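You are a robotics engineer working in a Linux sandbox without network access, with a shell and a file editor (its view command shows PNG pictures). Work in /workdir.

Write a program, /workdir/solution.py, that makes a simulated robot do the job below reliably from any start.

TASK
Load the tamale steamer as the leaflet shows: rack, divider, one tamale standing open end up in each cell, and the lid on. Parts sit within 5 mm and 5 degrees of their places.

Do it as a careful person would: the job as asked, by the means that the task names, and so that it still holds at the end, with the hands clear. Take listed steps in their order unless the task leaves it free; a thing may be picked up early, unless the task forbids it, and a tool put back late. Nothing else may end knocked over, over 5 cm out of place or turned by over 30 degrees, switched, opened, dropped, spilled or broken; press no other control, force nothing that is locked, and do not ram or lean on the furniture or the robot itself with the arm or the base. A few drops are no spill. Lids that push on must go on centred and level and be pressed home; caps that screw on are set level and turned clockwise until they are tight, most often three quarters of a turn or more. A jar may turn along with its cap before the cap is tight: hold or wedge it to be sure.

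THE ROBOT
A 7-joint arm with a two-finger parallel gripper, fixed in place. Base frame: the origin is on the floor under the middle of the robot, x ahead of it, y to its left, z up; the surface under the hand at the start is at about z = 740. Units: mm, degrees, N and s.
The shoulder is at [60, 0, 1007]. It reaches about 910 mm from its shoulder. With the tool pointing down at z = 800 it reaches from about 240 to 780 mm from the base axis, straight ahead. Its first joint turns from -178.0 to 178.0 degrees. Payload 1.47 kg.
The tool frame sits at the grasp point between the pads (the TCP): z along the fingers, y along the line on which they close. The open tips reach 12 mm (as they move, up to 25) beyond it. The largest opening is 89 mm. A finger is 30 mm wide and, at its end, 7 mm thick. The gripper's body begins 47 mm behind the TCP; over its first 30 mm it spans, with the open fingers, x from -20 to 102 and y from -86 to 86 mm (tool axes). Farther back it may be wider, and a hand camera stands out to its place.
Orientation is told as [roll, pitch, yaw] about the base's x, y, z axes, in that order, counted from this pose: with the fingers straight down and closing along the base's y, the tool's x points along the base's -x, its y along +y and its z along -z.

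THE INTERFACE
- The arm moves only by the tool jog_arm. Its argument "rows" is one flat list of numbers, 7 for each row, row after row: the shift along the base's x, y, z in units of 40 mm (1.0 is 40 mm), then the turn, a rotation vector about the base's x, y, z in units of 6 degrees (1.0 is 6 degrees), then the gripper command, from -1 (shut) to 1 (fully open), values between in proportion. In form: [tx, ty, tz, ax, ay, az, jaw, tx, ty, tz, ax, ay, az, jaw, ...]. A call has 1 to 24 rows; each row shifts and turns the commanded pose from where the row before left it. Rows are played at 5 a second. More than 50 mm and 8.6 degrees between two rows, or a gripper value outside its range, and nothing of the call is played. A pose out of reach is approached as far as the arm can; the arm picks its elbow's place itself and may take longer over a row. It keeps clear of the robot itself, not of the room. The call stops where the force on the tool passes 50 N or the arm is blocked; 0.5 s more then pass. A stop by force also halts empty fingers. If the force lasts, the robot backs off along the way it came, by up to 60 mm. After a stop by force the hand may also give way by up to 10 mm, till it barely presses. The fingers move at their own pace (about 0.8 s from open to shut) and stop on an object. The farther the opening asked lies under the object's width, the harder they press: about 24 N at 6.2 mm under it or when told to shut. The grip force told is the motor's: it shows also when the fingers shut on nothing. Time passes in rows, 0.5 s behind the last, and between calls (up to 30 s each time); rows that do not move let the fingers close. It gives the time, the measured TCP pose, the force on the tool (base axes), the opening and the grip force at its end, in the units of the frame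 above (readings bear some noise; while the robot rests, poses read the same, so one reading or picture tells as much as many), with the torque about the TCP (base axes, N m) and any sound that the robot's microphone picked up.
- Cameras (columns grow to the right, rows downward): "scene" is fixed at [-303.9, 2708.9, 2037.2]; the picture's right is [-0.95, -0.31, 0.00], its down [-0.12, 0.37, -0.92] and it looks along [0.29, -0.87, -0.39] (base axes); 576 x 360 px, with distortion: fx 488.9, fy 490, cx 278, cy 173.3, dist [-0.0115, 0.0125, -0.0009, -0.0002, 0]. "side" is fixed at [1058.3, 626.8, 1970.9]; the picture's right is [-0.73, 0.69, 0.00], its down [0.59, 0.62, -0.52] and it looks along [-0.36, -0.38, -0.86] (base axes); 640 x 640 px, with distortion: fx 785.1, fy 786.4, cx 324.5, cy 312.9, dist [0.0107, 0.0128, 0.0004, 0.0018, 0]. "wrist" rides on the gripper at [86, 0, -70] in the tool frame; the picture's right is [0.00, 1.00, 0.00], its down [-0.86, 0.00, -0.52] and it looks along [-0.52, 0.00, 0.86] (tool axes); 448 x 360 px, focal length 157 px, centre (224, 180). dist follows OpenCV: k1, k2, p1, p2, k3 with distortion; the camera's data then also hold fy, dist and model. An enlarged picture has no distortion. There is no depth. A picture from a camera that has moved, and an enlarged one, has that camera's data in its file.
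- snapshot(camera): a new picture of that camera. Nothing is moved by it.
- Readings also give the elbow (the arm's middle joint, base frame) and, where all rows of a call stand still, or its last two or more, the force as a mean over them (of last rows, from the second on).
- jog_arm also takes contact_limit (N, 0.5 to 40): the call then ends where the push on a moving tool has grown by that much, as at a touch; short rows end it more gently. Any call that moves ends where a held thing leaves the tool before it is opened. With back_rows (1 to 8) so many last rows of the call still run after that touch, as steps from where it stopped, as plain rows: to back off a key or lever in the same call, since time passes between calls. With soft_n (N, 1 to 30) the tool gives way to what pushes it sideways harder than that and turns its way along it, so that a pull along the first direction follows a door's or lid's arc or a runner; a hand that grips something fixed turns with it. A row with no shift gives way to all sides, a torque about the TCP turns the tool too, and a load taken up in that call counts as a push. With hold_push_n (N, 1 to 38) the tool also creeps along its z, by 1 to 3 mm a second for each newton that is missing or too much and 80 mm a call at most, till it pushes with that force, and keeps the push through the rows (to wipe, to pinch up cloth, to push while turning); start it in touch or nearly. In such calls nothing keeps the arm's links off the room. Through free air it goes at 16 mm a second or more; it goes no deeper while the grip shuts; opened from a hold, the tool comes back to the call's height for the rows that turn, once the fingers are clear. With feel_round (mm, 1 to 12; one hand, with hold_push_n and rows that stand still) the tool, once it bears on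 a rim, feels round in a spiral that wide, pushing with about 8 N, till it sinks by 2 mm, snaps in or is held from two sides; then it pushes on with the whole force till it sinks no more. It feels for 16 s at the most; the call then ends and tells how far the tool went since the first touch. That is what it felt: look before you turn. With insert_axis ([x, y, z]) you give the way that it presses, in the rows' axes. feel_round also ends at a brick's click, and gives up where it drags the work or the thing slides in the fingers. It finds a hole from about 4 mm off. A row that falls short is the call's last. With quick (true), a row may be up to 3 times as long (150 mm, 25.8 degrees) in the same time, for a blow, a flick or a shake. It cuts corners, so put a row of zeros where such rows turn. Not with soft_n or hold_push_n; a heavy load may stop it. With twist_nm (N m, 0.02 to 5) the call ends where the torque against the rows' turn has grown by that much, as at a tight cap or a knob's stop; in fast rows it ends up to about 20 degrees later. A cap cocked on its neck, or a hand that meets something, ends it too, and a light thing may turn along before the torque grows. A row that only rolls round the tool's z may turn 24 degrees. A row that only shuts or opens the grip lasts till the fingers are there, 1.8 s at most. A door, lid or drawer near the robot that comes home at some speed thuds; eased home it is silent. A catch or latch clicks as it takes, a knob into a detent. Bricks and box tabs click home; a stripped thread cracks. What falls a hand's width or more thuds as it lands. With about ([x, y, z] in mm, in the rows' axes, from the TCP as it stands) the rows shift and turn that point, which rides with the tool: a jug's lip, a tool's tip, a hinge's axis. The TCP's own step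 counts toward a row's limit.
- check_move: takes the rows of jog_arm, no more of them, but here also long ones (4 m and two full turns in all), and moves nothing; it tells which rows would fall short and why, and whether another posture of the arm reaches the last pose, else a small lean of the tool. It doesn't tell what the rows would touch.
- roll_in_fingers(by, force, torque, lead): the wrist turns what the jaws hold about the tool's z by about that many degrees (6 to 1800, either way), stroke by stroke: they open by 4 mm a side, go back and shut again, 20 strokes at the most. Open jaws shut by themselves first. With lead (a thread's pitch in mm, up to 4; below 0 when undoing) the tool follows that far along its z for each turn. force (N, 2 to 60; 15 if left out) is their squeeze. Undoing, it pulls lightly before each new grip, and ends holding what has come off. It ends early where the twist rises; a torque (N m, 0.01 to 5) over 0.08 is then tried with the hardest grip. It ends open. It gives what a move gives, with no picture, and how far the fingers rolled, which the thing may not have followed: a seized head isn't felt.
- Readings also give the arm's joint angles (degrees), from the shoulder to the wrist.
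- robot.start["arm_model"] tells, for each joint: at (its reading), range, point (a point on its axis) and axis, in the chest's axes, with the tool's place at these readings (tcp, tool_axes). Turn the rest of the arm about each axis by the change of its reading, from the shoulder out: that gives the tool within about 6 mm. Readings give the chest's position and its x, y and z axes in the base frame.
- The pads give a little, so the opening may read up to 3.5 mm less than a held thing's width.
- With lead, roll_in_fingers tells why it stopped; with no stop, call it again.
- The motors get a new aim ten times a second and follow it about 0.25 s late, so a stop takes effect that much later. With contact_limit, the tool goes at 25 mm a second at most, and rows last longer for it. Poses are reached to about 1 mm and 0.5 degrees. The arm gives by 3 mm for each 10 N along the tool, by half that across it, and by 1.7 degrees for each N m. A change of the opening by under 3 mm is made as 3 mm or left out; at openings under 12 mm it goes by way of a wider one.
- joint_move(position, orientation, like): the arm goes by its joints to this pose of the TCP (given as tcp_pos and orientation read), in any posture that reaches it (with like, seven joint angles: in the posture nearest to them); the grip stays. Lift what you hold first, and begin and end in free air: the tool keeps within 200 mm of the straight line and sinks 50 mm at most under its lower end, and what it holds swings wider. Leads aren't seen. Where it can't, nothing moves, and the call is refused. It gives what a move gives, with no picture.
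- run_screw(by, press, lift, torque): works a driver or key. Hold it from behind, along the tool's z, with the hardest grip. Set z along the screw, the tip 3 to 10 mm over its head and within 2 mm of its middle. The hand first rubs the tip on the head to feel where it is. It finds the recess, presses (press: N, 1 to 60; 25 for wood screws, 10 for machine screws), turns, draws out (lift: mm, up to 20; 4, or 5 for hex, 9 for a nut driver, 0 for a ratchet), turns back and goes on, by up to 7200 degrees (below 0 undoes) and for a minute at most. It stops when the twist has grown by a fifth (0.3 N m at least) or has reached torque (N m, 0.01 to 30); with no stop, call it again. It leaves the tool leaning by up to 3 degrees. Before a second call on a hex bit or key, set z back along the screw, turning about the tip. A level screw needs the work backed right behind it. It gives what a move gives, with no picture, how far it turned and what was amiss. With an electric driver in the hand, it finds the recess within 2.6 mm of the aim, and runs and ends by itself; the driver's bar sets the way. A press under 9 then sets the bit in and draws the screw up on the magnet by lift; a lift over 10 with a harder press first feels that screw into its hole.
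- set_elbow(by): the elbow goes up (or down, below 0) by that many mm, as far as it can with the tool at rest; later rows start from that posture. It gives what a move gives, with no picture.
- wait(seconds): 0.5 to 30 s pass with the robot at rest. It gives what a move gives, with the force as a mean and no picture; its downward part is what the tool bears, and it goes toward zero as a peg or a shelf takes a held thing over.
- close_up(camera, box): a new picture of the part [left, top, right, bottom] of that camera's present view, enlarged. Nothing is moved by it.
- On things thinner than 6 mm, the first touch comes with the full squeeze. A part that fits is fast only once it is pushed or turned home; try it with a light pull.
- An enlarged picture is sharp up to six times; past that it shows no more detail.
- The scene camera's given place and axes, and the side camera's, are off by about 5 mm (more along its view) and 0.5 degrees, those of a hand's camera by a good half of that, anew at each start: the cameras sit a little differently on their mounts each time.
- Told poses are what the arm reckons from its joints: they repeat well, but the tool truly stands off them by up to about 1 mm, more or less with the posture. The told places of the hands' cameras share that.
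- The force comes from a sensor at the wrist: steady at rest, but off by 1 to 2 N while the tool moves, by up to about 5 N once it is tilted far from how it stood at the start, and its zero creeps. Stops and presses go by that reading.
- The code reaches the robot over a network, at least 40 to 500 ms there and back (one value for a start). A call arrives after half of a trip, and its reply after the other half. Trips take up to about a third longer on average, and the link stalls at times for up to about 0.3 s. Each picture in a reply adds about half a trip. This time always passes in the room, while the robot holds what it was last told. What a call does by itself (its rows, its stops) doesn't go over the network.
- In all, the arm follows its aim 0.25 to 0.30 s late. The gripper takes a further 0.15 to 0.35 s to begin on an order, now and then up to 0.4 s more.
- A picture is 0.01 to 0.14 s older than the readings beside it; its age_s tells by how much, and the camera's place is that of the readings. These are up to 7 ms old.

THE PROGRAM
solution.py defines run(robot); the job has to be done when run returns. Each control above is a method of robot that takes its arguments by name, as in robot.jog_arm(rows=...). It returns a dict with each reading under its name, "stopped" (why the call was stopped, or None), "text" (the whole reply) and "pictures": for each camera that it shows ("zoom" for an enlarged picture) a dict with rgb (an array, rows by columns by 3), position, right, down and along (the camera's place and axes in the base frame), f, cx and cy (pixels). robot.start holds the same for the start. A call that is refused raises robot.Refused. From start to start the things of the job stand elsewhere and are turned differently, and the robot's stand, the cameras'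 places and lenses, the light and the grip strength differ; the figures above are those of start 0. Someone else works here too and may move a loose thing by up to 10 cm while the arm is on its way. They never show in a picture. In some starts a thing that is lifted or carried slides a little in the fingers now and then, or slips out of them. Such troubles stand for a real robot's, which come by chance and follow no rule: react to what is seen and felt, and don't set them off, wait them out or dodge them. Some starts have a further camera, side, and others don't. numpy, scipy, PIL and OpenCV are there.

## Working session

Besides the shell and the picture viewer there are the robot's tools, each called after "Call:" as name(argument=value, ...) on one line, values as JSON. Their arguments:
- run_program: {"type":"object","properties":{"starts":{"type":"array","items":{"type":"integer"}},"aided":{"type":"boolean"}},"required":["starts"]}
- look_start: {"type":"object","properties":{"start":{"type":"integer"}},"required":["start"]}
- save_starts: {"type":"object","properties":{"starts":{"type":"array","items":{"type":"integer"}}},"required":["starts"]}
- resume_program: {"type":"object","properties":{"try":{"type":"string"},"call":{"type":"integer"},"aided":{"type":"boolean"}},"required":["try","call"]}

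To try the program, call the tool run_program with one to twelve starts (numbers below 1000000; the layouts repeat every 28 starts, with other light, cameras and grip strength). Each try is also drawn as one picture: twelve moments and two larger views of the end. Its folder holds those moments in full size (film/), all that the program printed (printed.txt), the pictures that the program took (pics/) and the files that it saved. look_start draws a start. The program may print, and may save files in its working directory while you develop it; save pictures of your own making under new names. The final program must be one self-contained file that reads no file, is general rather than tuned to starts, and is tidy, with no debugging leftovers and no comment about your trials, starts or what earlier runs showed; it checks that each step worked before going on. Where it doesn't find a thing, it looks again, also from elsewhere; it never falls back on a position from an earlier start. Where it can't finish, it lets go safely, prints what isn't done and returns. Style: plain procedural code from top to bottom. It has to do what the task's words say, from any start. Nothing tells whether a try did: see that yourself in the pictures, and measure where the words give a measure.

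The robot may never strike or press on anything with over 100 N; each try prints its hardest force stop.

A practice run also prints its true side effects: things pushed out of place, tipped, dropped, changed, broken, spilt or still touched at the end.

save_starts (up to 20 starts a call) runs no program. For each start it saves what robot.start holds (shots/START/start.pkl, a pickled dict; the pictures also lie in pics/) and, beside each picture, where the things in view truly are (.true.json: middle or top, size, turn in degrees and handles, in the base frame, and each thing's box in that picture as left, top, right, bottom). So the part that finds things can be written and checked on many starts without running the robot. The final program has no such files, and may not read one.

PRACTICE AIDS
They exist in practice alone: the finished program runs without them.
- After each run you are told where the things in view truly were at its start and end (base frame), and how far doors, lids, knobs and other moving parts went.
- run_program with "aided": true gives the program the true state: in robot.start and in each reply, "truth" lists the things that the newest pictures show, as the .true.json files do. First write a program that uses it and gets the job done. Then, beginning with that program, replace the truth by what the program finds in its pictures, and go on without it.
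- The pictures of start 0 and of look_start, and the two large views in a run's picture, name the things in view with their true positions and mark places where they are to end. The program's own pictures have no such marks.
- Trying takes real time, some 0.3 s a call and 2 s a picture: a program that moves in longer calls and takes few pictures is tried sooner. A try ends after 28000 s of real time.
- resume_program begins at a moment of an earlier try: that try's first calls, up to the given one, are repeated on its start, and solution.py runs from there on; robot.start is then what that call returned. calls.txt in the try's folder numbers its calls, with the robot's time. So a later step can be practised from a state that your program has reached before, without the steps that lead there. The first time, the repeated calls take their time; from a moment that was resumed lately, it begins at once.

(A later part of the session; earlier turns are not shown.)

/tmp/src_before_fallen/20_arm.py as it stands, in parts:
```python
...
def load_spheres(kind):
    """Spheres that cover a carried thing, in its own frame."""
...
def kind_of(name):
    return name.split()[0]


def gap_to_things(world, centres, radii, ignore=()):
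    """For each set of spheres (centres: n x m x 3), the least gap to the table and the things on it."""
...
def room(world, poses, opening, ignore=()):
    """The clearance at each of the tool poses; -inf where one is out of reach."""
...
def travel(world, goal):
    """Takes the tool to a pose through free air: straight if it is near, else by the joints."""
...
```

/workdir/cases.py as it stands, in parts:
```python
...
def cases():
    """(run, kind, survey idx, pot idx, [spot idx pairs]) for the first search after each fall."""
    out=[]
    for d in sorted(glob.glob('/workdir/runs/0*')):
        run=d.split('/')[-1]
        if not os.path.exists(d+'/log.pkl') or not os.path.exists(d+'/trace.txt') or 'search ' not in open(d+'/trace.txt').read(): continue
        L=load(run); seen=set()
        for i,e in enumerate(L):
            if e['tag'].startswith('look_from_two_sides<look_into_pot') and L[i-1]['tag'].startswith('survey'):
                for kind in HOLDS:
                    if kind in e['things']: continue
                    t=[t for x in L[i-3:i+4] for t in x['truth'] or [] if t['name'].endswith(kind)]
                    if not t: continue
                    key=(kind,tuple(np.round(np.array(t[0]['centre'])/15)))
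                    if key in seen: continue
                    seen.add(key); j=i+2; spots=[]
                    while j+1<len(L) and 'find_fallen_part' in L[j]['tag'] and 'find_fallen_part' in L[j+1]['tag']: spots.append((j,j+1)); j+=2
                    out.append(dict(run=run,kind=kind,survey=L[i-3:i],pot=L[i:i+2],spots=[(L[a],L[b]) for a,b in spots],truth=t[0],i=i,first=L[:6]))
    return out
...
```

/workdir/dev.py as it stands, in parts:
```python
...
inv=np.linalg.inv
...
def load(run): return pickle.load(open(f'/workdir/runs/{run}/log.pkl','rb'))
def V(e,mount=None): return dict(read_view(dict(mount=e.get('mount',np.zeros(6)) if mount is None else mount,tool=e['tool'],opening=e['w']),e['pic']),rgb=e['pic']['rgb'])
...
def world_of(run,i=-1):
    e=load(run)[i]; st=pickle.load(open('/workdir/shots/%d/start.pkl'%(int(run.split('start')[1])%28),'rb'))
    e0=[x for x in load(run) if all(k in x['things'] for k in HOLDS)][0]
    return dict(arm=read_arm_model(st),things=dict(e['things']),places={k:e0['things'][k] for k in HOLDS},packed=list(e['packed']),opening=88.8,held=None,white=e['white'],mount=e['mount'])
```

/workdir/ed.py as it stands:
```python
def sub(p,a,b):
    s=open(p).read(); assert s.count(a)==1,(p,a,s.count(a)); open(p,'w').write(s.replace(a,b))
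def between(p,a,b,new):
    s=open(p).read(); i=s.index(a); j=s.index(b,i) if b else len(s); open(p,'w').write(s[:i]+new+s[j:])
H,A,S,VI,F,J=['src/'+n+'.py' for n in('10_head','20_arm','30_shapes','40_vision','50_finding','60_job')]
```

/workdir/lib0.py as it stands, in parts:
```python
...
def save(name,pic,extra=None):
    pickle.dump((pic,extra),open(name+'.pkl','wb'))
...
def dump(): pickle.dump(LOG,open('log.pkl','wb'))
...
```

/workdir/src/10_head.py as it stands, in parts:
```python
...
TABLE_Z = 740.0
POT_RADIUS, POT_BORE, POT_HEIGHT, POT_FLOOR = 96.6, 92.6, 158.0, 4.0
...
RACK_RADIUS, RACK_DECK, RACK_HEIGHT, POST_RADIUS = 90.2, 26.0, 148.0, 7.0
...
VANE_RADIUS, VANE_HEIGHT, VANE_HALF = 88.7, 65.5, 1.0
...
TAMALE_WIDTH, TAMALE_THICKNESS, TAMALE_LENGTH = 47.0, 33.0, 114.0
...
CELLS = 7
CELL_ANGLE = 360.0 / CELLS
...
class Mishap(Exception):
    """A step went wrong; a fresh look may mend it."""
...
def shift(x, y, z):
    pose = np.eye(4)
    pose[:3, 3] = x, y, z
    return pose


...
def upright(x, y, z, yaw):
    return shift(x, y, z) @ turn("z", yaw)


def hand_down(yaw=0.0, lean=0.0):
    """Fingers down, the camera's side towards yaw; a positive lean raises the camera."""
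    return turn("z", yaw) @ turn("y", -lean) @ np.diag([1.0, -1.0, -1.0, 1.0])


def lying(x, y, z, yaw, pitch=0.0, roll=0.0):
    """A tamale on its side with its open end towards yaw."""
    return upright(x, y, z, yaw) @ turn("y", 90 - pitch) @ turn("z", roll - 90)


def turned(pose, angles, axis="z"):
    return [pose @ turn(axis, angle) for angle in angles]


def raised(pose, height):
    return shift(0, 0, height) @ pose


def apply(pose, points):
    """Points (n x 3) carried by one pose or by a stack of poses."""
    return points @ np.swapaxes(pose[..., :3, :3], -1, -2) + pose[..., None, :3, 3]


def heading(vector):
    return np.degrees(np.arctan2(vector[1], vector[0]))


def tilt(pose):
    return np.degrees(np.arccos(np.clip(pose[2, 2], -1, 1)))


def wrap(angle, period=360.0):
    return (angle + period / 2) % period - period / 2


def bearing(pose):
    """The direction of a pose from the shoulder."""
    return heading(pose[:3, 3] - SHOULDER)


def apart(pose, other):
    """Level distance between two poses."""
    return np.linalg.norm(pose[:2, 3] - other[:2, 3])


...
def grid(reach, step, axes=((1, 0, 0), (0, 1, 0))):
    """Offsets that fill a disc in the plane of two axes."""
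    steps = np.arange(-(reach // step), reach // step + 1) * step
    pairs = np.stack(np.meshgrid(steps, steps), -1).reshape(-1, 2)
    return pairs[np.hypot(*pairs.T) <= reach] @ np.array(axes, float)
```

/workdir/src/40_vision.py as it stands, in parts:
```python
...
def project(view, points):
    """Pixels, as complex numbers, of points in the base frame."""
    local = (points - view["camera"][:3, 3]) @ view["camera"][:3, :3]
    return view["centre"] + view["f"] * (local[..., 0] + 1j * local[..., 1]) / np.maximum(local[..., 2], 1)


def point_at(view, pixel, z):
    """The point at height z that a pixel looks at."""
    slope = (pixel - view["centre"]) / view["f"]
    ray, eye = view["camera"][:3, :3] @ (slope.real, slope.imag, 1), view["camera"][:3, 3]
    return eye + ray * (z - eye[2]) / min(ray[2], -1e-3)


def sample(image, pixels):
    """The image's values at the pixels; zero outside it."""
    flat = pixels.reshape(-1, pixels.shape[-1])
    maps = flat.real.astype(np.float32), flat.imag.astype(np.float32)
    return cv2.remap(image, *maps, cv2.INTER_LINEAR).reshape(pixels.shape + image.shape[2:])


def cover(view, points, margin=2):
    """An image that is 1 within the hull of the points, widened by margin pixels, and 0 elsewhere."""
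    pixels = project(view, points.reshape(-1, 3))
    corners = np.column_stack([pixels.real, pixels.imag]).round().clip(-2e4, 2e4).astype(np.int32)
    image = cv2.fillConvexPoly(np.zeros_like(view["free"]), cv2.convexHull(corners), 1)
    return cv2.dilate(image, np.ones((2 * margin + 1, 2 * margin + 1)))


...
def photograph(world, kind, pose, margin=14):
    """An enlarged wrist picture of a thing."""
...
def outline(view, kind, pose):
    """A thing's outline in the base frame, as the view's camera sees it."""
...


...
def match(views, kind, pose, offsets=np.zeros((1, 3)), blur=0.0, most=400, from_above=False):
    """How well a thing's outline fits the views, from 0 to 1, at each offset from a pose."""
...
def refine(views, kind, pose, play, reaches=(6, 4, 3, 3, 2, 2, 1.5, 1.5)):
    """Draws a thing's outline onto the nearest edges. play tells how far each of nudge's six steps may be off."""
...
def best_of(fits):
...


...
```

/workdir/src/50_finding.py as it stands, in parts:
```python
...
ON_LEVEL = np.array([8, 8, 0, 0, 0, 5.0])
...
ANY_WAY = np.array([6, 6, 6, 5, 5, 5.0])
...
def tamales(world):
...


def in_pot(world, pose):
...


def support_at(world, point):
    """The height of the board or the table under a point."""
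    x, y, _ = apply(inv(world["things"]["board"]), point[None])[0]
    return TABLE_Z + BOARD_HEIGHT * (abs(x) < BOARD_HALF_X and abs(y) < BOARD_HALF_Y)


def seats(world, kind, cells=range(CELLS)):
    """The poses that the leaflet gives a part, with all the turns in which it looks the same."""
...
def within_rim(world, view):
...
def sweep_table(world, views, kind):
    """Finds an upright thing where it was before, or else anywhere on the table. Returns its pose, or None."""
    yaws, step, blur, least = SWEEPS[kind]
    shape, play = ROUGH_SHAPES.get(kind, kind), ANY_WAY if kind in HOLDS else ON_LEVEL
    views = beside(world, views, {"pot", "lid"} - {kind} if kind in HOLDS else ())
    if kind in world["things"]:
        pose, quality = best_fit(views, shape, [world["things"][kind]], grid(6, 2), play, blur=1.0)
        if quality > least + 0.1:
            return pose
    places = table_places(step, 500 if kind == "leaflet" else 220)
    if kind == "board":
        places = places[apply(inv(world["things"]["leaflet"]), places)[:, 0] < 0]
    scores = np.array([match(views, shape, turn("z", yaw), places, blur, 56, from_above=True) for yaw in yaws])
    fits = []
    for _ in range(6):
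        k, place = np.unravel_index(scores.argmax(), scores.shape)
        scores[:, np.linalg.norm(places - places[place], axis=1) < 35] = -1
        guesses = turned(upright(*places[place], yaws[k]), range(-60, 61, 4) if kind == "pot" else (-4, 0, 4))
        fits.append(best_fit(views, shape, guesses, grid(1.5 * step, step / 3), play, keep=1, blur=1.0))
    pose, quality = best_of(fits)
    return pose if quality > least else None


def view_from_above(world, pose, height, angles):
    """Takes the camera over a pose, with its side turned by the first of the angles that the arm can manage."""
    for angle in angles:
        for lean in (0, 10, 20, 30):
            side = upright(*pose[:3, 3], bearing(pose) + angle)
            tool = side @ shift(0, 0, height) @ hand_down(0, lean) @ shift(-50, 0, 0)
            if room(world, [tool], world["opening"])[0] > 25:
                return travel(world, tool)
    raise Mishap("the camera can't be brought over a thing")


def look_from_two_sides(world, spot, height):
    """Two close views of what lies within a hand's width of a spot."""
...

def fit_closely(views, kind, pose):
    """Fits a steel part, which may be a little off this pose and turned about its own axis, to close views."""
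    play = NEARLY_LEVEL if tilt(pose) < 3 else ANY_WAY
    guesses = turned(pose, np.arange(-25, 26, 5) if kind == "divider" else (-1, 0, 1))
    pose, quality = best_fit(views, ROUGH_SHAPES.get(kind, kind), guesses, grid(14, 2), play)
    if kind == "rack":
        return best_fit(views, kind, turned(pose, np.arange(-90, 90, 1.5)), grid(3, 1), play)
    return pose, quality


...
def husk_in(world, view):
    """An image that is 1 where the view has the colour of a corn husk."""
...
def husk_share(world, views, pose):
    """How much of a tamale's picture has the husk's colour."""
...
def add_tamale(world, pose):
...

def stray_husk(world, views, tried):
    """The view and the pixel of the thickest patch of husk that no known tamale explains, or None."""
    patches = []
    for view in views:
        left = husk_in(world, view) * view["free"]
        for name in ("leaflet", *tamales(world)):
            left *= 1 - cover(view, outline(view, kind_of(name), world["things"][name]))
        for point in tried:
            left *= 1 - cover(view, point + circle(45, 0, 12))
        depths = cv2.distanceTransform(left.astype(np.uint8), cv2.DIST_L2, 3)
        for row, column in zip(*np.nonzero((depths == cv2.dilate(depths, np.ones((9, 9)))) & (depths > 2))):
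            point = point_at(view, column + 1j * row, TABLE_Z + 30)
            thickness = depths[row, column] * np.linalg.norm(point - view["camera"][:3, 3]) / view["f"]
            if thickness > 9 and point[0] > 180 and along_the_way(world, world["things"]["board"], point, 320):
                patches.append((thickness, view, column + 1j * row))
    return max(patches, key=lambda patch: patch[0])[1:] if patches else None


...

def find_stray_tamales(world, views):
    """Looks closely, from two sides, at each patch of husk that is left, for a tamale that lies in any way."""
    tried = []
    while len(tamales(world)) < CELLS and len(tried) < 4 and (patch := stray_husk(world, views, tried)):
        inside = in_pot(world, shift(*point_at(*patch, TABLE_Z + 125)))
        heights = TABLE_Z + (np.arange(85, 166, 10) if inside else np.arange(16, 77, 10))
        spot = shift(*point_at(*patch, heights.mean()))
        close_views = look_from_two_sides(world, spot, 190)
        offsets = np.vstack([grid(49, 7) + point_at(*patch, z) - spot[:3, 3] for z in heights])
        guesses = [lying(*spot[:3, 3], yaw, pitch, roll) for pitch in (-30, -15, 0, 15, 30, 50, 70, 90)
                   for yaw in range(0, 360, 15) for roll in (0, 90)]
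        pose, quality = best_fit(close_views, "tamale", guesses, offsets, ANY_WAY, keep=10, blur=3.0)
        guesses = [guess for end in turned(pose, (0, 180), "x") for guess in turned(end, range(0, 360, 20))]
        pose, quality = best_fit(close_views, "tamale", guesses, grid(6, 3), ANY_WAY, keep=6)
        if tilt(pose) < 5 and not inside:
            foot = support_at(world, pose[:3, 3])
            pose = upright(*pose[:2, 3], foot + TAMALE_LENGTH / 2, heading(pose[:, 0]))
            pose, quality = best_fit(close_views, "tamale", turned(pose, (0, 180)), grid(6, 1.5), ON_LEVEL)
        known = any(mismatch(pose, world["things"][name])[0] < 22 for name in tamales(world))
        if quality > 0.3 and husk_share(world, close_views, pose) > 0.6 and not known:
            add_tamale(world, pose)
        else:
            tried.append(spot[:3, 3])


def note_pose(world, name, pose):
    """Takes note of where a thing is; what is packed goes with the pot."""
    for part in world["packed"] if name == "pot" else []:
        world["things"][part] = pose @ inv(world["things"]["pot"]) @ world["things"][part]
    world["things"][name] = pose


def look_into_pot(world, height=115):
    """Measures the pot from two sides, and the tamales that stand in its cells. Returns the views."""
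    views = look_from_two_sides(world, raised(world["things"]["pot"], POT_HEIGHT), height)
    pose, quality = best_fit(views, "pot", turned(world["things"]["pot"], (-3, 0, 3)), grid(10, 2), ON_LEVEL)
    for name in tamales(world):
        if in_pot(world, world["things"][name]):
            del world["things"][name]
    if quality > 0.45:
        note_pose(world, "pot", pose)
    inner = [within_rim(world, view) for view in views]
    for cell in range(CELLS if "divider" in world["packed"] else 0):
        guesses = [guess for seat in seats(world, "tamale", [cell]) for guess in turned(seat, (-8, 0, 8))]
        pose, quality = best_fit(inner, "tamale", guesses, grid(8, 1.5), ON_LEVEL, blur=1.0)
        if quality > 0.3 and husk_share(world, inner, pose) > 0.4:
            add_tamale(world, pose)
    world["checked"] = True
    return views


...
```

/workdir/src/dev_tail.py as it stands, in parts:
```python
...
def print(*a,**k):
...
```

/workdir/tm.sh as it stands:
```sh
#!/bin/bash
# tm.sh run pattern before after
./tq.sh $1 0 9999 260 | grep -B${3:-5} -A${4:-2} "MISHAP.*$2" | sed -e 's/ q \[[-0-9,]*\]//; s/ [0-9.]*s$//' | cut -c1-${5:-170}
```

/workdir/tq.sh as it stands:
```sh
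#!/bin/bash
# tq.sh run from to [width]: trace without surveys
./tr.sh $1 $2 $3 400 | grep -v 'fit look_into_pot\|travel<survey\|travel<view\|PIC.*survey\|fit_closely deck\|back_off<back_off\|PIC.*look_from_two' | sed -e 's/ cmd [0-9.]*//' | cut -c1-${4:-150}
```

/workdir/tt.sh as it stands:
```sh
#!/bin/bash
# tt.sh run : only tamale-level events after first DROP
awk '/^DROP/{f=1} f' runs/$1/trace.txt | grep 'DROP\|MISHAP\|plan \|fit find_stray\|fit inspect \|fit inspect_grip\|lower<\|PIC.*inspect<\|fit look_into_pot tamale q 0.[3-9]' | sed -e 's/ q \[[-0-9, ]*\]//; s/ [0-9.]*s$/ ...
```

View /tmp/a.png

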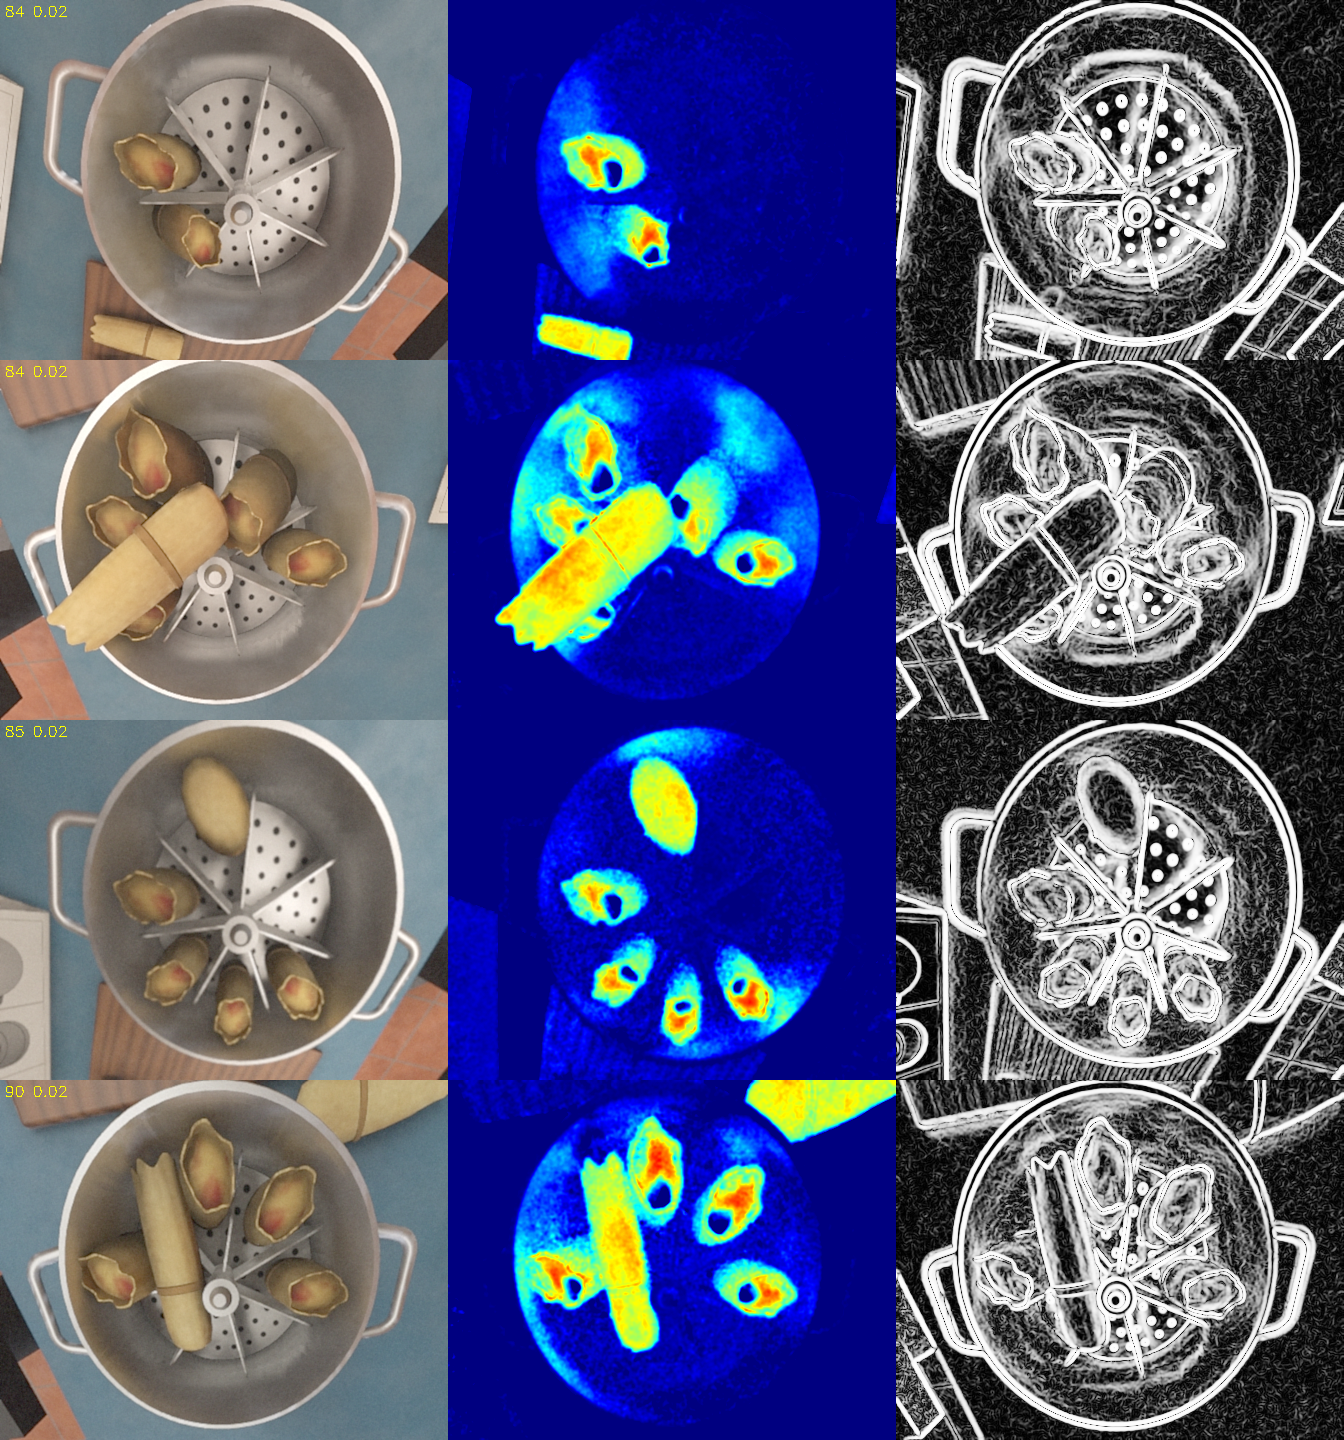

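```bash
cd /workdir; ./tt.sh 028_start86 | grep -v PIC | head -42; for s in 85 89; do ./tm.sh 028_start$s "arm was stopped" 9 0 190; done
```

```text
DROP tamale 87
MISHAP dropped.
    fit look_into_pot tamale q 0.60 [488.2,5.3,827.0] err [0.2,0.3,0.0] yaw -0.1 tilt 0.0/0
    fit look_into_pot tamale q 0.42 [459.0,61.8,827.0] err [-1.0,-5.2,0.0] yaw -33.5 tilt 0.0/0
    plan tamale 14 ([465.0,56.0,827.0],'tilt',0,'lean',0)
    fit inspect tamale q 0.32 [458.0,59.7,827.0] err [-2.0,-7.3,0.0] yaw -39.8 tilt 0.0/0
    plan tamale 14 ([465.0,56.0,827.0],'tilt',0,'lean',0)
    fit inspect_grip tamale q 0.13 [465.6,54.8,974.6] err [-4.4,-6.2,-0.4] yaw -39.1 tilt 0.2/1
    fit inspect_grip tamale q 0.19 [467.9,57.4,981.2] err [-2.1,-3.6,6.2] yaw -39.1 tilt 4.4/1
MISHAP the tamale is not in the fingers as it should be.
    fit inspect_grip tamale q 0.14 [457.9,59.0,975.1] err [-4.1,-6.0,0.1] yaw -38.9 tilt 0.2/1
    fit inspect_grip tamale q 0.18 [461.2,63.5,969.7] err [-0.8,-1.5,-5.3] yaw -38.9 tilt 12.1/1
    fit look_into_pot tamale q 0.59 [488.4,5.2,827.0] err [0.4,0.2,0.0] yaw 0.8 tilt 0.0/0
    fit look_into_pot tamale q 0.41 [460.1,61.8,827.0] err [-0.9,-3.2,0.0] yaw -37.1 tilt 0.0/0
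    plan tamale 21 ([465.0,55.0,827.0],'tilt',0,'lean',0)
    fit inspect tamale q 0.30 [458.8,59.2,827.0] err [-2.2,-5.8,0.0] yaw -37.8 tilt 0.0/0
    plan tamale 21 ([465.0,55.0,827.0],'tilt',0,'lean',0)
    fit inspect_grip tamale q 0.15 [465.2,55.7,975.2] err [-3.8,-4.3,0.2] yaw -37.6 tilt 0.3/1
    fit inspect_grip tamale q 0.20 [467.0,58.3,980.9] err [-2.0,-1.7,5.9] yaw -37.6 tilt 1.9/1
MISHAP the tamale is not in the fingers as it should be.
    fit inspect_grip tamale q 0.17 [458.3,59.7,974.8] err [-3.7,-5.3,-0.2] yaw -37.7 tilt 0.0/1
    fit inspect_grip tamale q 0.19 [460.8,63.0,982.7] err [-1.2,-2.0,7.7] yaw -37.7 tilt 14.0/1
    fit look_into_pot tamale q 0.60 [488.5,5.3,827.0] err [0.5,0.3,-0.0] yaw 0.8 tilt 0.0/0
    fit look_into_pot tamale q 0.42 [460.4,62.0,827.0] err [-0.6,-3.0,-0.0] yaw -30.9 tilt 0.0/0
    plan tamale 28 ([465.0,56.0,827.0],'tilt',0,'lean',0)
    fit inspect tamale q 0.31 [462.3,64.8,827.0] err [1.3,-0.2,-0.0] yaw -23.3 tilt 0.0/0
    plan tamale 28 ([465.0,56.0,827.0],'tilt',0,'lean',10)
MISHAP the tamale slipped out of the fingers.
    fit look_into_pot tamale q 0.60 [488.2,5.1,827.0] err [0.2,0.1,-0.0] yaw 0.9 tilt 0.0/0
    fit look_into_pot tamale q 0.48 [459.2,62.0,827.0] err [0.2,-3.0,-0.0] yaw -27.5 tilt 0.0/0
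    plan tamale 35 ([465.0,54.0,827.0],'tilt',0,'lean',0)
    fit inspect tamale q 0.37 [456.1,57.9,827.0] err [-2.9,-7.1,-0.0] yaw -34.6 tilt 0.0/0
    plan tamale 35 ([465.0,54.0,827.0],'tilt',0,'lean',0)
    fit inspect_grip tamale q 0.13 [465.1,54.2,974.9] err [-4.9,-5.8,-0.1] yaw -34.4 tilt 0.3/1
    fit inspect_grip tamale q 0.19 [467.4,57.2,979.9] err [-2.6,-2.8,4.9] yaw -34.4 tilt 4.3/1
MISHAP the tamale is not in the fingers as it should be.
    fit inspect_grip tamale q 0.15 [456.1,57.9,976.2] err [-4.9,-6.1,0.2] yaw -33.9 tilt 0.3/1
    fit inspect_grip tamale q 0.16 [455.8,56.3,965.6] err [-5.2,-7.7,-10.4] yaw -34.0 tilt 14.9/1
    fit look_into_pot tamale q 0.58 [488.2,5.0,827.0] err [0.2,-0.0,-0.0] yaw -0.8 tilt 0.0/0
    fit look_into_pot tamale q 0.45 [459.5,61.5,827.0] err [-0.5,-2.5,-0.0] yaw -33.7 tilt 0.0/0
    plan tamale 42 ([465.0,56.0,827.0],'tilt',0,'lean',0)
    fit inspect tamale q 0.34 [461.7,63.8,827.0] err [1.7,-0.2,-0.0] yaw -26.7 tilt 0.0/0
    plan tamale 26 ([522.0,-22.0,827.0],'tilt',0,'lean',0)
480 751.5 jog<travel<pick_up [505.0,261.9,933.8] [0.2,0.0,-125.2] F [0.1,0.1,0.2] w 76.8 0.0 
481 753.2 set_opening<pick_up<move [505.0,261.9,933.8] [0.2,0.0,-125.2] F [-0.1,0.0,0.1] w 62.8 0.1 
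482 757.1 jog<take_hold<pick_up [505.9,261.9,854.1] [0.2,0.0,-125.2] F [0.1,0.0,0.2] w 62.8 0.1 
483 PIC 88 inspect<take_hold<pick_up
    fit inspect tamale q 0.40 [505.5,261.7,809.0] err [0.5,-0.3,0.0] yaw -2.5 tilt 0.0/0
484 759.3 set_opening<pinch_gently<take_hold [505.9,262.0,854.4] [0.2,0.0,-125.2] F [0.1,0.1,0.4] w 30.4 4.2 
485 760.8 jog<pick_up<move [506.3,261.7,904.5] [0.3,0.1,-125.2] F [-0.2,-0.1,-0.9] w 30.4 3.6 
486 762.4 travel<come_alongside<come_alongside [580.0,149.6,1019.5] [-0.1,0.2,-156.8] F [0.0,0.2,-1.0] w 30.0 3.2 the held thing left the tool; the commanded pose is now the 
MISHAP the arm was stopped on its way.
725 1079.8 jog<take_hold<pick_up [399.3,488.0,852.7] [0.2,-0.1,-133.0] F [-0.8,0.8,-0.3] w 62.8 0.1 
726 PIC 125 inspect<take_hold<pick_up
    fit inspect tamale q 0.41 [399.6,487.8,809.0] err [0.6,0.8,-0.0] yaw -1.6 tilt 0.0/0
727 1081.9 set_opening<pinch_gently<take_hold [399.5,487.8,853.8] [0.0,0.0,-133.0] F [-0.6,0.8,-0.1] w 30.4 4.4 
728 1083.3 jog<pick_up<move [399.0,487.8,903.7] [0.0,0.0,-133.0] F [-0.7,1.0,-1.6] w 30.4 4.4 
729 1084.8 travel<come_alongside<come_alongside [449.9,436.3,928.2] [0.0,0.1,-169.0] F [-0.7,0.8,-1.4] w 30.0 2.9 
730 1086.2 travel<come_alongside<come_alongside [491.9,379.8,951.7] [0.1,0.0,154.4] F [-0.7,1.1,-1.6] w 30.0 3.8 
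731 1087.7 travel<come_alongside<come_alongside [524.7,318.9,974.7] [-0.1,0.0,118.2] F [-1.0,0.8,-1.4] w 30.0 3.6 
732 1089.4 travel<come_alongside<come_alongside [549.9,254.5,996.6] [-0.1,0.1,82.0] F [-0.7,0.9,-1.3] w 30.0 2.9 the held thing left the tool; the commanded pose is now the 
MISHAP the arm was stopped on its way.
```

```bash
cd /workdir; export OMP_NUM_THREADS=1 OPENBLAS_NUM_THREADS=1; cat > tcases.py <<'EOF'
exec(open('dev.py').read())
C=[]
for run in sorted(r.split('/')[-1] for r in glob.glob('runs/028_*')):
    L=load(run); last=None
    for i,e in enumerate(L):
        if e['tag'].startswith('look_from_two_sides<look_into_pot') and L[i-1]['tag']!=e['tag'] and 'divider' in e['packed'] and i+3<len(L):
            pot=e['things']['pot']; T=[t for t in e['truth'] if t['name'].endswith('tamale') and np.hypot(*(np.array(t['centre'][:2])-pot[:2,3]))<100]
            key=np.round(np.array(sorted(t['centre'] for t in T))/6).tolist()
            extra=[]; j=i+2
            while j+1<len(L) and 'find_stray' in L[j]['tag']:
                p=[f for f in L[j+1]['fits'] if f[0]=='find_stray_tamales']
                if p and apart(p[0][2],pot)<110 and not extra: extra=[L[j],L[j+1]]
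                j+=2
            if extra and key!=last:
                last=key; C.append(dict(run=run,i=i,E=[e,L[i+1]]+extra,T=T))
                print(len(C)-1,run,i,len(T),[(np.round(np.subtract(t['centre'],pot[:3,3])).astype(int).tolist(),t['tilt']) for t in T if t['tilt']>3 or t['centre'][2]>835])
pickle.dump(C,open('tcases.pkl','wb'))
EOF
python3 tcases.py
```

```text
0 028_start84 46 2 [([37, 42, 86], 27)]
1 028_start84 103 2 [([35, 42, 85], 29)]
2 028_start84 138 6 [([-24, 63, 88], 12), ([37, 40, 85], 29), ([-45, 8, 160], 73)]
3 028_start86 115 5 [([43, 42, 201], 0)]
4 028_start86 144 5 [([-43, -26, 89], 152)]
5 028_start86 187 7 [([-43, -26, 89], 152)]
6 028_start87 81 5 [([-29, -15, 118], 91), ([-62, 25, 88], 7)]
7 028_start87 94 5 [([-28, -24, 118], 90), ([-65, 26, 88], 7)]
8 028_start89 39 2 [([40, 32, 88], 23)]
9 028_start89 58 2 [([38, 32, 86], 30)]
10 028_start89 179 2 [([40, 32, 85], 30)]
11 028_start90 73 5 [([-4, 66, 88], 6), ([-31, 20, 118], 91), ([-65, 26, 88], 10)]
12 028_start90 93 5 [([-3, 66, 88], 7), ([-33, 18, 118], 91), ([-67, 26, 88], 12)]
13 028_start90 113 5 [([-5, 66, 88], 6), ([-32, 21, 117], 91), ([-67, 26, 88], 12)]
```

```bash
cd /workdir; export OMP_NUM_THREADS=1 OPENBLAS_NUM_THREADS=1; cp -r src /tmp/src_before_stray; cat > /tmp/e.py <<'EOF'
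exec(open('ed.py').read())
sub(F,'''def stray_husk(world, views, tried):
    """The view and the pixel of the thickest patch of husk that no known tamale explains, or None."""
    patches = []
    for view in views:
        left = husk_in(world, view) * view["free"]
        for name in ("leaflet", *tamales(world)):
            left *= 1 - cover(view, outline(view, kind_of(name), world["things"][name]))
''','''def unexplained(world, view):
    """An image that is 1 where the view shows neither the hand, nor the leaflet, nor a known tamale."""
    covers = [cover(view, outline(view, kind_of(name), world["things"][name])) for name in ("leaflet", *tamales(world))]
    return view["free"] * (1 - np.max(covers, 0))


def stray_husk(world, views, tried):
    """The view and the pixel of the thickest patch of husk that no known tamale explains, or None."""
    patches = []
    for view in views:
        left = husk_in(world, view) * unexplained(world, view)
''')
between(F,'def find_stray_tamales','def note_pose','''def gap_round_tamale(world, poses):
    """How far a tamale in each of the poses would be from the nearest thing; below 0 it would be in it."""
    spheres = load_spheres("tamale")
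    centres = apply(poses, spheres[:, :3])
    x, y, z = np.moveaxis(apply(inv(world["things"]["divider"]), centres), -1, 0)
    across = np.hypot(x, y) * np.sin(np.radians(wrap(heading([x, y]), CELL_ANGLE)))
    vanes = np.linalg.norm([across, np.maximum(np.hypot(x, y) - VANE_RADIUS, 0), np.maximum(z - VANE_HEIGHT, 0)], axis=0)
    return np.minimum(gap_to_things(world, centres, spheres[:, 3], ["divider"]), (vanes - spheres[:, 3]).min(-1))


def fit_stray(world, views, places):
    """Fits a tamale that lies in any way at one of the places, where it covers husk and has room."""
    layers = [0.5 + (husk_in(world, view) - 0.5) * unexplained(world, view) for view in views]
    core, peaks = load_spheres("tamale")[:, :3] * (2, 1, 1.2), []
    for guess in [lying(0, 0, 0, yaw, pitch, roll) for pitch in range(-90, 91, 15) for roll in range(0, 180, 45)
                  for yaw in np.linspace(0, 360, 1 + int(23 * np.cos(np.radians(pitch))), endpoint=False)]:
        points = places[:, None] + apply(guess, core)
        husk = sum(sample(layer, project(view, points)).mean(1) for view, layer in zip(views, layers))
        poses = np.tile(guess, (600, 1, 1))
        poses[:, :3, 3] = places[np.argsort(-husk)[:600]]
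        poses = poses[gap_round_tamale(world, poses) > -11][:150]
        if len(poses):
            scores = match(views, "tamale", poses[0], poses[:, :3, 3] - poses[0, :3, 3], 2.5, 100)
            peaks.append((scores.max(), poses[scores.argmax()]))
    fits = [(np.eye(4), 0)]
    for _, pose in sorted(peaks, key=lambda peak: -peak[0])[:25]:
        pose = refine(views, "tamale", pose, ANY_WAY)
        guesses = [guess for end in turned(pose, (0, 180), "x") for guess in turned(end, range(0, 360, 20))]
        fits.append(best_fit(views, "tamale", guesses, grid(3, 3), ANY_WAY, keep=2, blur=1.0))
    return best_of((pose, quality * (gap_round_tamale(world, pose) > -7)) for pose, quality in fits)


def find_stray_tamales(world, views):
    """Looks closely, from three sides, at each patch of husk that is left, for a tamale that lies in any way."""
    tried = []
    while len(tamales(world)) < CELLS and len(tried) < 4 and (patch := stray_husk(world, views, tried)):
        inside = in_pot(world, shift(*point_at(*patch, TABLE_Z + 125)))
        heights = TABLE_Z + (np.arange(85, 206, 8) if inside else np.arange(16, 81, 8))
        spot = shift(*point_at(*patch, np.median(heights)))
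        close_views = look_around(world, spot, 190, (-1, 0, 1), 20)
        places = np.vstack([grid(56, 7) + point_at(*patch, z) for z in heights])
        pose, quality = fit_stray(world, close_views, places)
        middle = support_at(world, pose[:3, 3]) + TAMALE_LENGTH / 2
        if tilt(pose) < 4 and abs(pose[2, 3] - middle) < 10:
            pose = upright(*pose[:2, 3], middle, heading(pose[:, 0]))
            pose, quality = best_fit(close_views, "tamale", turned(pose, (0, 180)), grid(6, 1.5), ON_LEVEL)
        if quality > 0.3 and husk_share(world, close_views, pose) > (0.4 if inside else 0.6):
            add_tamale(world, pose)
        else:
            tried.append(spot[:3, 3])


''')
sub(F,'''    """The height of the board or the table under a point."""
''','''    """The height of the rack's deck, the board or the table under a point."""
    if in_pot(world, shift(*point)):
        return TABLE_Z + POT_FLOOR + RACK_DECK
''')
between(F,'def view_from_above','def fit_closely','''def view_from_above(world, pose, height, angles, back):
    """Takes the camera over a pose, with its side turned by the first of the angles that the arm can manage."""
    for angle in angles:
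        for lean in (0, 10, 20, 30):
            side = upright(*pose[:3, 3], bearing(pose) + angle)
            tool = side @ shift(0, 0, height) @ hand_down(0, lean) @ shift(-back, 0, 0)
            if room(world, [tool], world["opening"])[0] > 25:
                return travel(world, tool)
    raise Mishap("the camera can't be brought over a thing")


def look_around(world, spot, height, sides=(-1, 1), back=50):
    """Close views of what lies within a hand's width of a spot, from its right (-1), far side (0) or left (1)."""
    views = []
    for side in sides:
        view_from_above(world, spot, height, (75 * side, 45 * side, 15 * side), back)
        views.append(photograph(world, "pot", raised(spot, -POT_HEIGHT), margin=4))
    return views


''')
sub(F,'look_from_two_sides(world, raised(','look_around(world, raised(')
sub(F,'''        guesses = [guess for seat in seats(world, "tamale", [cell]) for guess in turned(seat, (-8, 0, 8))]
        pose, quality = best_fit(inner, "tamale", guesses, grid(8, 1.5), ON_LEVEL, blur=1.0)
        if quality > 0.3 and husk_share(world, inner, pose) > 0.4:
''','''        seat = seats(world, "tamale", [cell])[0]
        pose, quality = best_fit(inner, "tamale", turned(seat, range(0, 360, 10)), grid(10, 1.5), ON_LEVEL, blur=1.0)
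        if quality > 0.3 and husk_share(world, inner, pose) > 0.4 and apart(pose, seat) < 7:
''')
EOF
python3 /tmp/e.py; cat > texp.py <<'EOF'
exec(open('dev.py').read())
C=pickle.load(open('tcases.pkl','rb'))
def terr(pose,T):
    t=min(T,key=lambda t:np.linalg.norm(pose[:3,3]-t['centre'])); return f"d {np.linalg.norm(pose[:3,3]-t['centre']):.1f} tilt {tilt(pose):.0f}/{t['tilt']} yaw {wrap(heading(pose[:,0 if t['tilt']<45 or t['tilt']>135 else 2])-t['yaw'],180):.0f}"
_bf=best_fit; _fs=fit_stray; _hs=husk_share
def best_fit(views,kind,*a,**k):
    p,q=_bf(views,kind,*a,**k)
    if kind=='tamale' and sys._getframe(1).f_code.co_name=='look_into_pot' and q>.28: CELL.append(f'{q:.2f}/{_hs(W,views,p):.1f} '+terr(p,c['T']))
    return p,q
def fit_stray(world,views,places):
    t=time.time(); p,q=_fs(world,views,places); print(f'   stray q {q:.2f} husk {_hs(world,views,p):.2f} gap {gap_round_tamale(world,p):.1f}',terr(p,c['T']),f'{time.time()-t:.0f}s'); return p,q
def look_around(world,spot,height,sides=(-1,1),back=50): return [V(e) for e in (c['E'][:2] if len(sides)==2 else c['E'][2:] if len(c['E'])==5 else c['E'])]
if __name__=='__main__':
  for k in eval(sys.argv[1]):
    if k>=len(C): break
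    c=C[k]; W=world_of(c['run'],c['i']); W['seen']=100; CELL=[]
    for n in tamales(W): del W['things'][n]
    pv=look_into_pot(W); print(k,c['run'],len(c['T']),'cells',len(tamales(W)),[x for x in CELL if float(x[:4])<.5 or float(x.split()[2])>3])
    find_stray_tamales(W,[within_rim(W,v) for v in pv]); print('   found',len(tamales(W)),'of',len(c['T']))
EOF
(python3 texp.py 'range(0,14,2)' > /tmp/o1 2>&1 &  python3 texp.py 'range(1,14,2)' > /tmp/o2 2>&1; wait); cat /tmp/o1 /tmp/o2
```

```text
0 028_start84 2 cells 1 []
   stray q 0.61 husk 0.57 gap -1.1 d 1.7 tilt 27/27 yaw 1 22s
   found 2 of 2
2 028_start84 6 cells 2 ['0.38/0.6 d 1.7 tilt 0/0 yaw 8', '0.29/0.0 d 50.7 tilt 0/0 yaw -39']
   stray q 0.55 husk 0.94 gap -0.1 d 3.1 tilt 74/73 yaw -64 21s
   stray q 0.38 husk 0.66 gap -5.4 d 6.9 tilt 12/12 yaw 25 21s
   stray q 0.26 husk 0.51 gap -6.4 d 40.5 tilt 169/73 yaw 82 19s
   stray q 0.52 husk 0.64 gap -2.6 d 1.3 tilt 29/29 yaw 1 20s
   found 5 of 6
4 028_start86 5 cells 4 ['0.29/0.7 d 3.5 tilt 0/152 yaw 34', '0.28/0.0 d 44.4 tilt 0/152 yaw -48']
   stray q 0.66 husk 0.84 gap -4.0 d 5.4 tilt 152/152 yaw -2 21s
   stray q 0.25 husk 0.38 gap 3.1 d 112.5 tilt 136/152 yaw -46 22s
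   found 5 of 5
6 028_start87 5 cells 3 ['0.30/0.0 d 44.3 tilt 0/0 yaw 66']
   stray q 0.55 husk 0.87 gap 0.9 d 3.1 tilt 88/91 yaw -88 19s
   stray q 0.52 husk 0.85 gap -5.1 d 10.2 tilt 177/7 yaw 13 20s
   stray q 0.24 husk 0.11 gap 7.4 d 75.8 tilt 148/7 yaw -75 19s
   found 5 of 5
8 028_start89 2 cells 1 []
   stray q 0.41 husk 0.61 gap -3.9 d 3.7 tilt 155/23 yaw -17 20s
   found 2 of 2
10 028_start89 2 cells 1 ['0.43/0.8 d 2.1 tilt 0/0 yaw 4']
   stray q 0.54 husk 0.76 gap -4.9 d 2.7 tilt 31/30 yaw -3 20s
   found 2 of 2
12 028_start90 5 cells 2 ['0.41/0.7 d 1.7 tilt 0/7 yaw -26']
   stray q 0.45 husk 0.93 gap -6.5 d 51.1 tilt 173/91 yaw 51 20s
   stray q 0.49 husk 0.64 gap -2.4 d 14.6 tilt 177/7 yaw -3 20s
   stray q 0.00 husk 0.20 gap -796.5 d 935.1 tilt 0/12 yaw 47 20s
   stray q 0.36 husk 0.79 gap -5.2 d 2.7 tilt 11/12 yaw -3 19s
   found 5 of 5
1 028_start84 2 cells 1 ['0.30/0.0 d 92.4 tilt 0/0 yaw -31']
   stray q 0.61 husk 0.60 gap -1.8 d 1.6 tilt 30/29 yaw 1 21s
   found 2 of 2
3 028_start86 5 cells 4 ['0.32/0.9 d 1.7 tilt 0/0 yaw 9', '0.30/0.0 d 92.5 tilt 0/0 yaw -13']
   stray q 0.62 husk 0.82 gap -0.3 d 0.6 tilt 0/0 yaw 1 23s
   found 5 of 5
5 028_start86 7 cells 6 ['0.48/0.7 d 0.9 tilt 0/0 yaw 1']
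   stray q 0.63 husk 0.80 gap -5.7 d 5.1 tilt 152/152 yaw -8 22s
   found 7 of 7
7 028_start87 5 cells 3 []
   stray q 0.53 husk 0.89 gap 1.8 d 2.2 tilt 89/90 yaw 90 20s
   stray q 0.46 husk 0.82 gap -6.6 d 17.7 tilt 177/7 yaw 14 21s
   stray q 0.27 husk 0.11 gap 2.1 d 70.6 tilt 148/7 yaw -65 20s
   found 5 of 5
9 028_start89 2 cells 1 ['0.48/0.8 d 2.2 tilt 0/0 yaw 4']
   stray q 0.52 husk 0.73 gap -3.3 d 2.4 tilt 30/30 yaw -5 20s
   found 2 of 2
11 028_start90 5 cells 2 ['0.46/0.7 d 4.5 tilt 0/6 yaw -19']
   stray q 0.54 husk 0.90 gap -0.6 d 1.1 tilt 92/91 yaw 87 19s
   stray q 0.57 husk 0.71 gap -1.7 d 8.0 tilt 178/6 yaw -9 20s
   stray q 0.40 husk 0.78 gap -6.5 d 12.6 tilt 178/10 yaw 18 20s
   found 5 of 5
13 028_start90 5 cells 2 ['0.48/0.7 d 4.9 tilt 0/6 yaw -31']
   stray q 0.46 husk 0.95 gap -5.1 d 2.9 tilt 94/91 yaw 89 20s
   stray q 0.56 husk 0.72 gap -2.9 d 7.9 tilt 180/6 yaw -3 21s
   stray q 0.35 husk 0.80 gap -6.4 d 11.1 tilt 179/12 yaw 14 21s
   found 5 of 5
```

```bash
cd /workdir; export OMP_NUM_THREADS=1 OPENBLAS_NUM_THREADS=1; cat > /tmp/e.py <<'EOF'
exec(open('ed.py').read())
between(F,'''    fits = [(np.eye(4), 0)]''','def find_stray_tamales','''    fits = []
    for _, pose in sorted(peaks, key=lambda peak: -peak[0])[:25]:
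        for end in turned(refine(views, "tamale", pose, ANY_WAY), (0, 180), "x"):
            nearby = np.vstack([grid(3, 3) + along * end[:3, 2] for along in (-8, -4, 0, 4, 8)])
            fits.append(best_fit(views, "tamale", turned(end, range(0, 360, 20)), nearby, ANY_WAY, keep=1, blur=1.0))
    fits = [(pose, quality) for pose, quality in fits if gap_round_tamale(world, pose) > -7] or [(np.eye(4), 0)]
    return max(fits, key=lambda fit: (fit[1] - 0.25) * sum(len(outline(view, "tamale", fit[0])) for view in views))


''')
sub(F,'''        if quality > 0.3 and husk_share(world, inner, pose) > 0.4 and apart(pose, seat) < 7:
''','''        near = apart(pose, seat) < 7 and abs(wrap(heading(pose[:, 0]) - heading(seat[:, 0]), 180)) < 10
        if near and quality > 0.3 and husk_share(world, inner, pose) > 0.4:
''')
EOF
python3 /tmp/e.py; (python3 texp.py 'range(0,14,2)' > /tmp/o1 2>&1 &  python3 texp.py 'range(1,14,2)' > /tmp/o2 2>&1; wait); cat /tmp/o1 /tmp/o2 | cut -c1-70
```

```text
0 028_start84 2 cells 1 []
   stray q 0.61 husk 0.57 gap -0.9 d 1.5 tilt 27/27 yaw 1 22s
   found 2 of 2
2 028_start84 6 cells 2 ['0.38/0.6 d 1.7 tilt 0/0 yaw 8', '0.29/0.0 d 
   stray q 0.54 husk 0.96 gap -0.1 d 2.7 tilt 74/73 yaw -65 21s
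   stray q 0.40 husk 0.66 gap -2.2 d 1.9 tilt 13/12 yaw 3 19s
   stray q 0.23 husk 0.71 gap -4.6 d 16.8 tilt 163/1 yaw 89 19s
   stray q 0.52 husk 0.64 gap -3.1 d 2.0 tilt 29/29 yaw 2 21s
   found 5 of 6
4 028_start86 5 cells 4 ['0.29/0.7 d 3.5 tilt 0/152 yaw 34', '0.28/0.0
   stray q 0.61 husk 0.84 gap -3.2 d 3.8 tilt 152/152 yaw 1 22s
   stray q 0.25 husk 0.39 gap -1.3 d 108.7 tilt 136/152 yaw -46 23s
   found 5 of 5
6 028_start87 5 cells 3 ['0.30/0.0 d 44.3 tilt 0/0 yaw 66']
   stray q 0.54 husk 0.91 gap -0.6 d 2.3 tilt 88/91 yaw -86 22s
   stray q 0.44 husk 0.82 gap -4.1 d 11.5 tilt 2/7 yaw 6 21s
   stray q 0.25 husk 0.14 gap 0.3 d 87.0 tilt 151/7 yaw -51 20s
   found 5 of 5
8 028_start89 2 cells 1 []
   stray q 0.61 husk 0.66 gap -0.8 d 1.6 tilt 23/23 yaw -3 20s
   found 2 of 2
10 028_start89 2 cells 1 ['0.43/0.8 d 2.1 tilt 0/0 yaw 4']
   stray q 0.55 husk 0.76 gap -4.3 d 1.9 tilt 31/30 yaw -2 22s
   found 2 of 2
12 028_start90 5 cells 2 ['0.41/0.7 d 1.7 tilt 0/7 yaw -26']
   stray q 0.50 husk 0.90 gap -2.8 d 2.5 tilt 98/91 yaw 88 23s
   stray q 0.36 husk 0.78 gap -5.3 d 3.1 tilt 10/12 yaw -5 22s
   stray q 0.50 husk 0.76 gap -1.4 d 4.7 tilt 3/7 yaw 0 23s
   found 5 of 5
1 028_start84 2 cells 1 ['0.30/0.0 d 92.4 tilt 0/0 yaw -31']
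   stray q 0.61 husk 0.60 gap -1.9 d 1.6 tilt 30/29 yaw 0 22s
   found 2 of 2
3 028_start86 5 cells 4 ['0.32/0.9 d 1.7 tilt 0/0 yaw 9', '0.30/0.0 d 
   stray q 0.62 husk 0.82 gap -0.3 d 0.5 tilt 0/0 yaw 1 22s
   found 5 of 5
5 028_start86 7 cells 6 ['0.48/0.7 d 0.9 tilt 0/0 yaw 1']
   stray q 0.63 husk 0.80 gap -5.7 d 5.1 tilt 152/152 yaw -8 21s
   found 7 of 7
7 028_start87 5 cells 3 []
   stray q 0.52 husk 0.87 gap 1.1 d 2.3 tilt 90/90 yaw 89 21s
   stray q 0.45 husk 0.84 gap -5.0 d 6.9 tilt 2/7 yaw -2 22s
   stray q 0.26 husk 0.09 gap -2.5 d 69.9 tilt 148/7 yaw -65 20s
   found 5 of 5
9 028_start89 2 cells 1 ['0.48/0.8 d 2.2 tilt 0/0 yaw 4']
   stray q 0.44 husk 0.73 gap -2.7 d 2.6 tilt 30/30 yaw 6 19s
   found 2 of 2
11 028_start90 5 cells 2 ['0.46/0.7 d 4.5 tilt 0/6 yaw -19']
   stray q 0.54 husk 0.90 gap -0.6 d 1.1 tilt 92/91 yaw 87 21s
   stray q 0.53 husk 0.75 gap -0.8 d 7.2 tilt 1/6 yaw -1 20s
   stray q 0.40 husk 0.81 gap -4.9 d 7.4 tilt 2/10 yaw -0 22s
   found 5 of 5
13 028_start90 5 cells 2 ['0.48/0.7 d 4.9 tilt 0/6 yaw -31']
   stray q 0.46 husk 0.95 gap -5.1 d 3.2 tilt 93/91 yaw 89 21s
   stray q 0.54 husk 0.76 gap 0.9 d 2.6 tilt 4/6 yaw -1 22s
   stray q 0.35 husk 0.74 gap -7.0 d 9.4 tilt 10/12 yaw -26 24s
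   found 5 of 5
```

```bash
cd /workdir; export OMP_NUM_THREADS=1; ls pics viz | head -40; python3 - <<'EOF'
exec(open('dev.py').read())
L=load('028_start87')
for i,e in enumerate(L[:4]): print(i,e['tag'],e['pic']['rgb'].shape)
EOF
```

```text
pics:

viz:
a.png
b.png
cal8.pkl
leaf.pkl
m.py
mont.py
mount_008_start8.pkl
mount_009_start1.pkl
mount_009_start8.pkl
s.png
shape.pkl
w.png
0 survey<calibrate<persist (360, 448, 3)
1 survey<calibrate<persist (360, 448, 3)
2 survey<calibrate<persist (360, 448, 3)
3 calibrate<persist<run (360, 448, 3)
```

```bash
cd /workdir; ls runs/002_start1/pics runs/003_start8/pics | head -40; ls runs/002_start1 runs/003_start8
```

```text
runs/002_start1/pics:
000_scene.json
000_scene.png
000_side.json
000_side.png
000_wrist.json
000_wrist.png

runs/003_start8/pics:
000_scene.json
000_scene.png
000_wrist.json
000_wrist.png
001_zoom.json
001_zoom.png
003_wrist.json
003_wrist.png
004_zoom.json
004_zoom.png
005_zoom.json
005_zoom.png
runs/002_start1:
pics

runs/003_start8:
calls.txt
film
film.png
pics
printed.txt
solution.py
```

```bash
cd /workdir; python3 - <<'EOF'
from PIL import Image
ims=[Image.open(f'runs/003_start8/pics/{n}_zoom.png').convert('RGB') for n in('001','004','005')]
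print([i.size for i in ims])
W=Image.new('RGB',(1792,720))
for k,i in enumerate(ims[1:]): W.paste(i.resize((896,720),Image.BICUBIC),(896*k,0))
W.save('/tmp/a.png')
EOF
```

```text
[(576, 358), (448, 360), (448, 360)]
```

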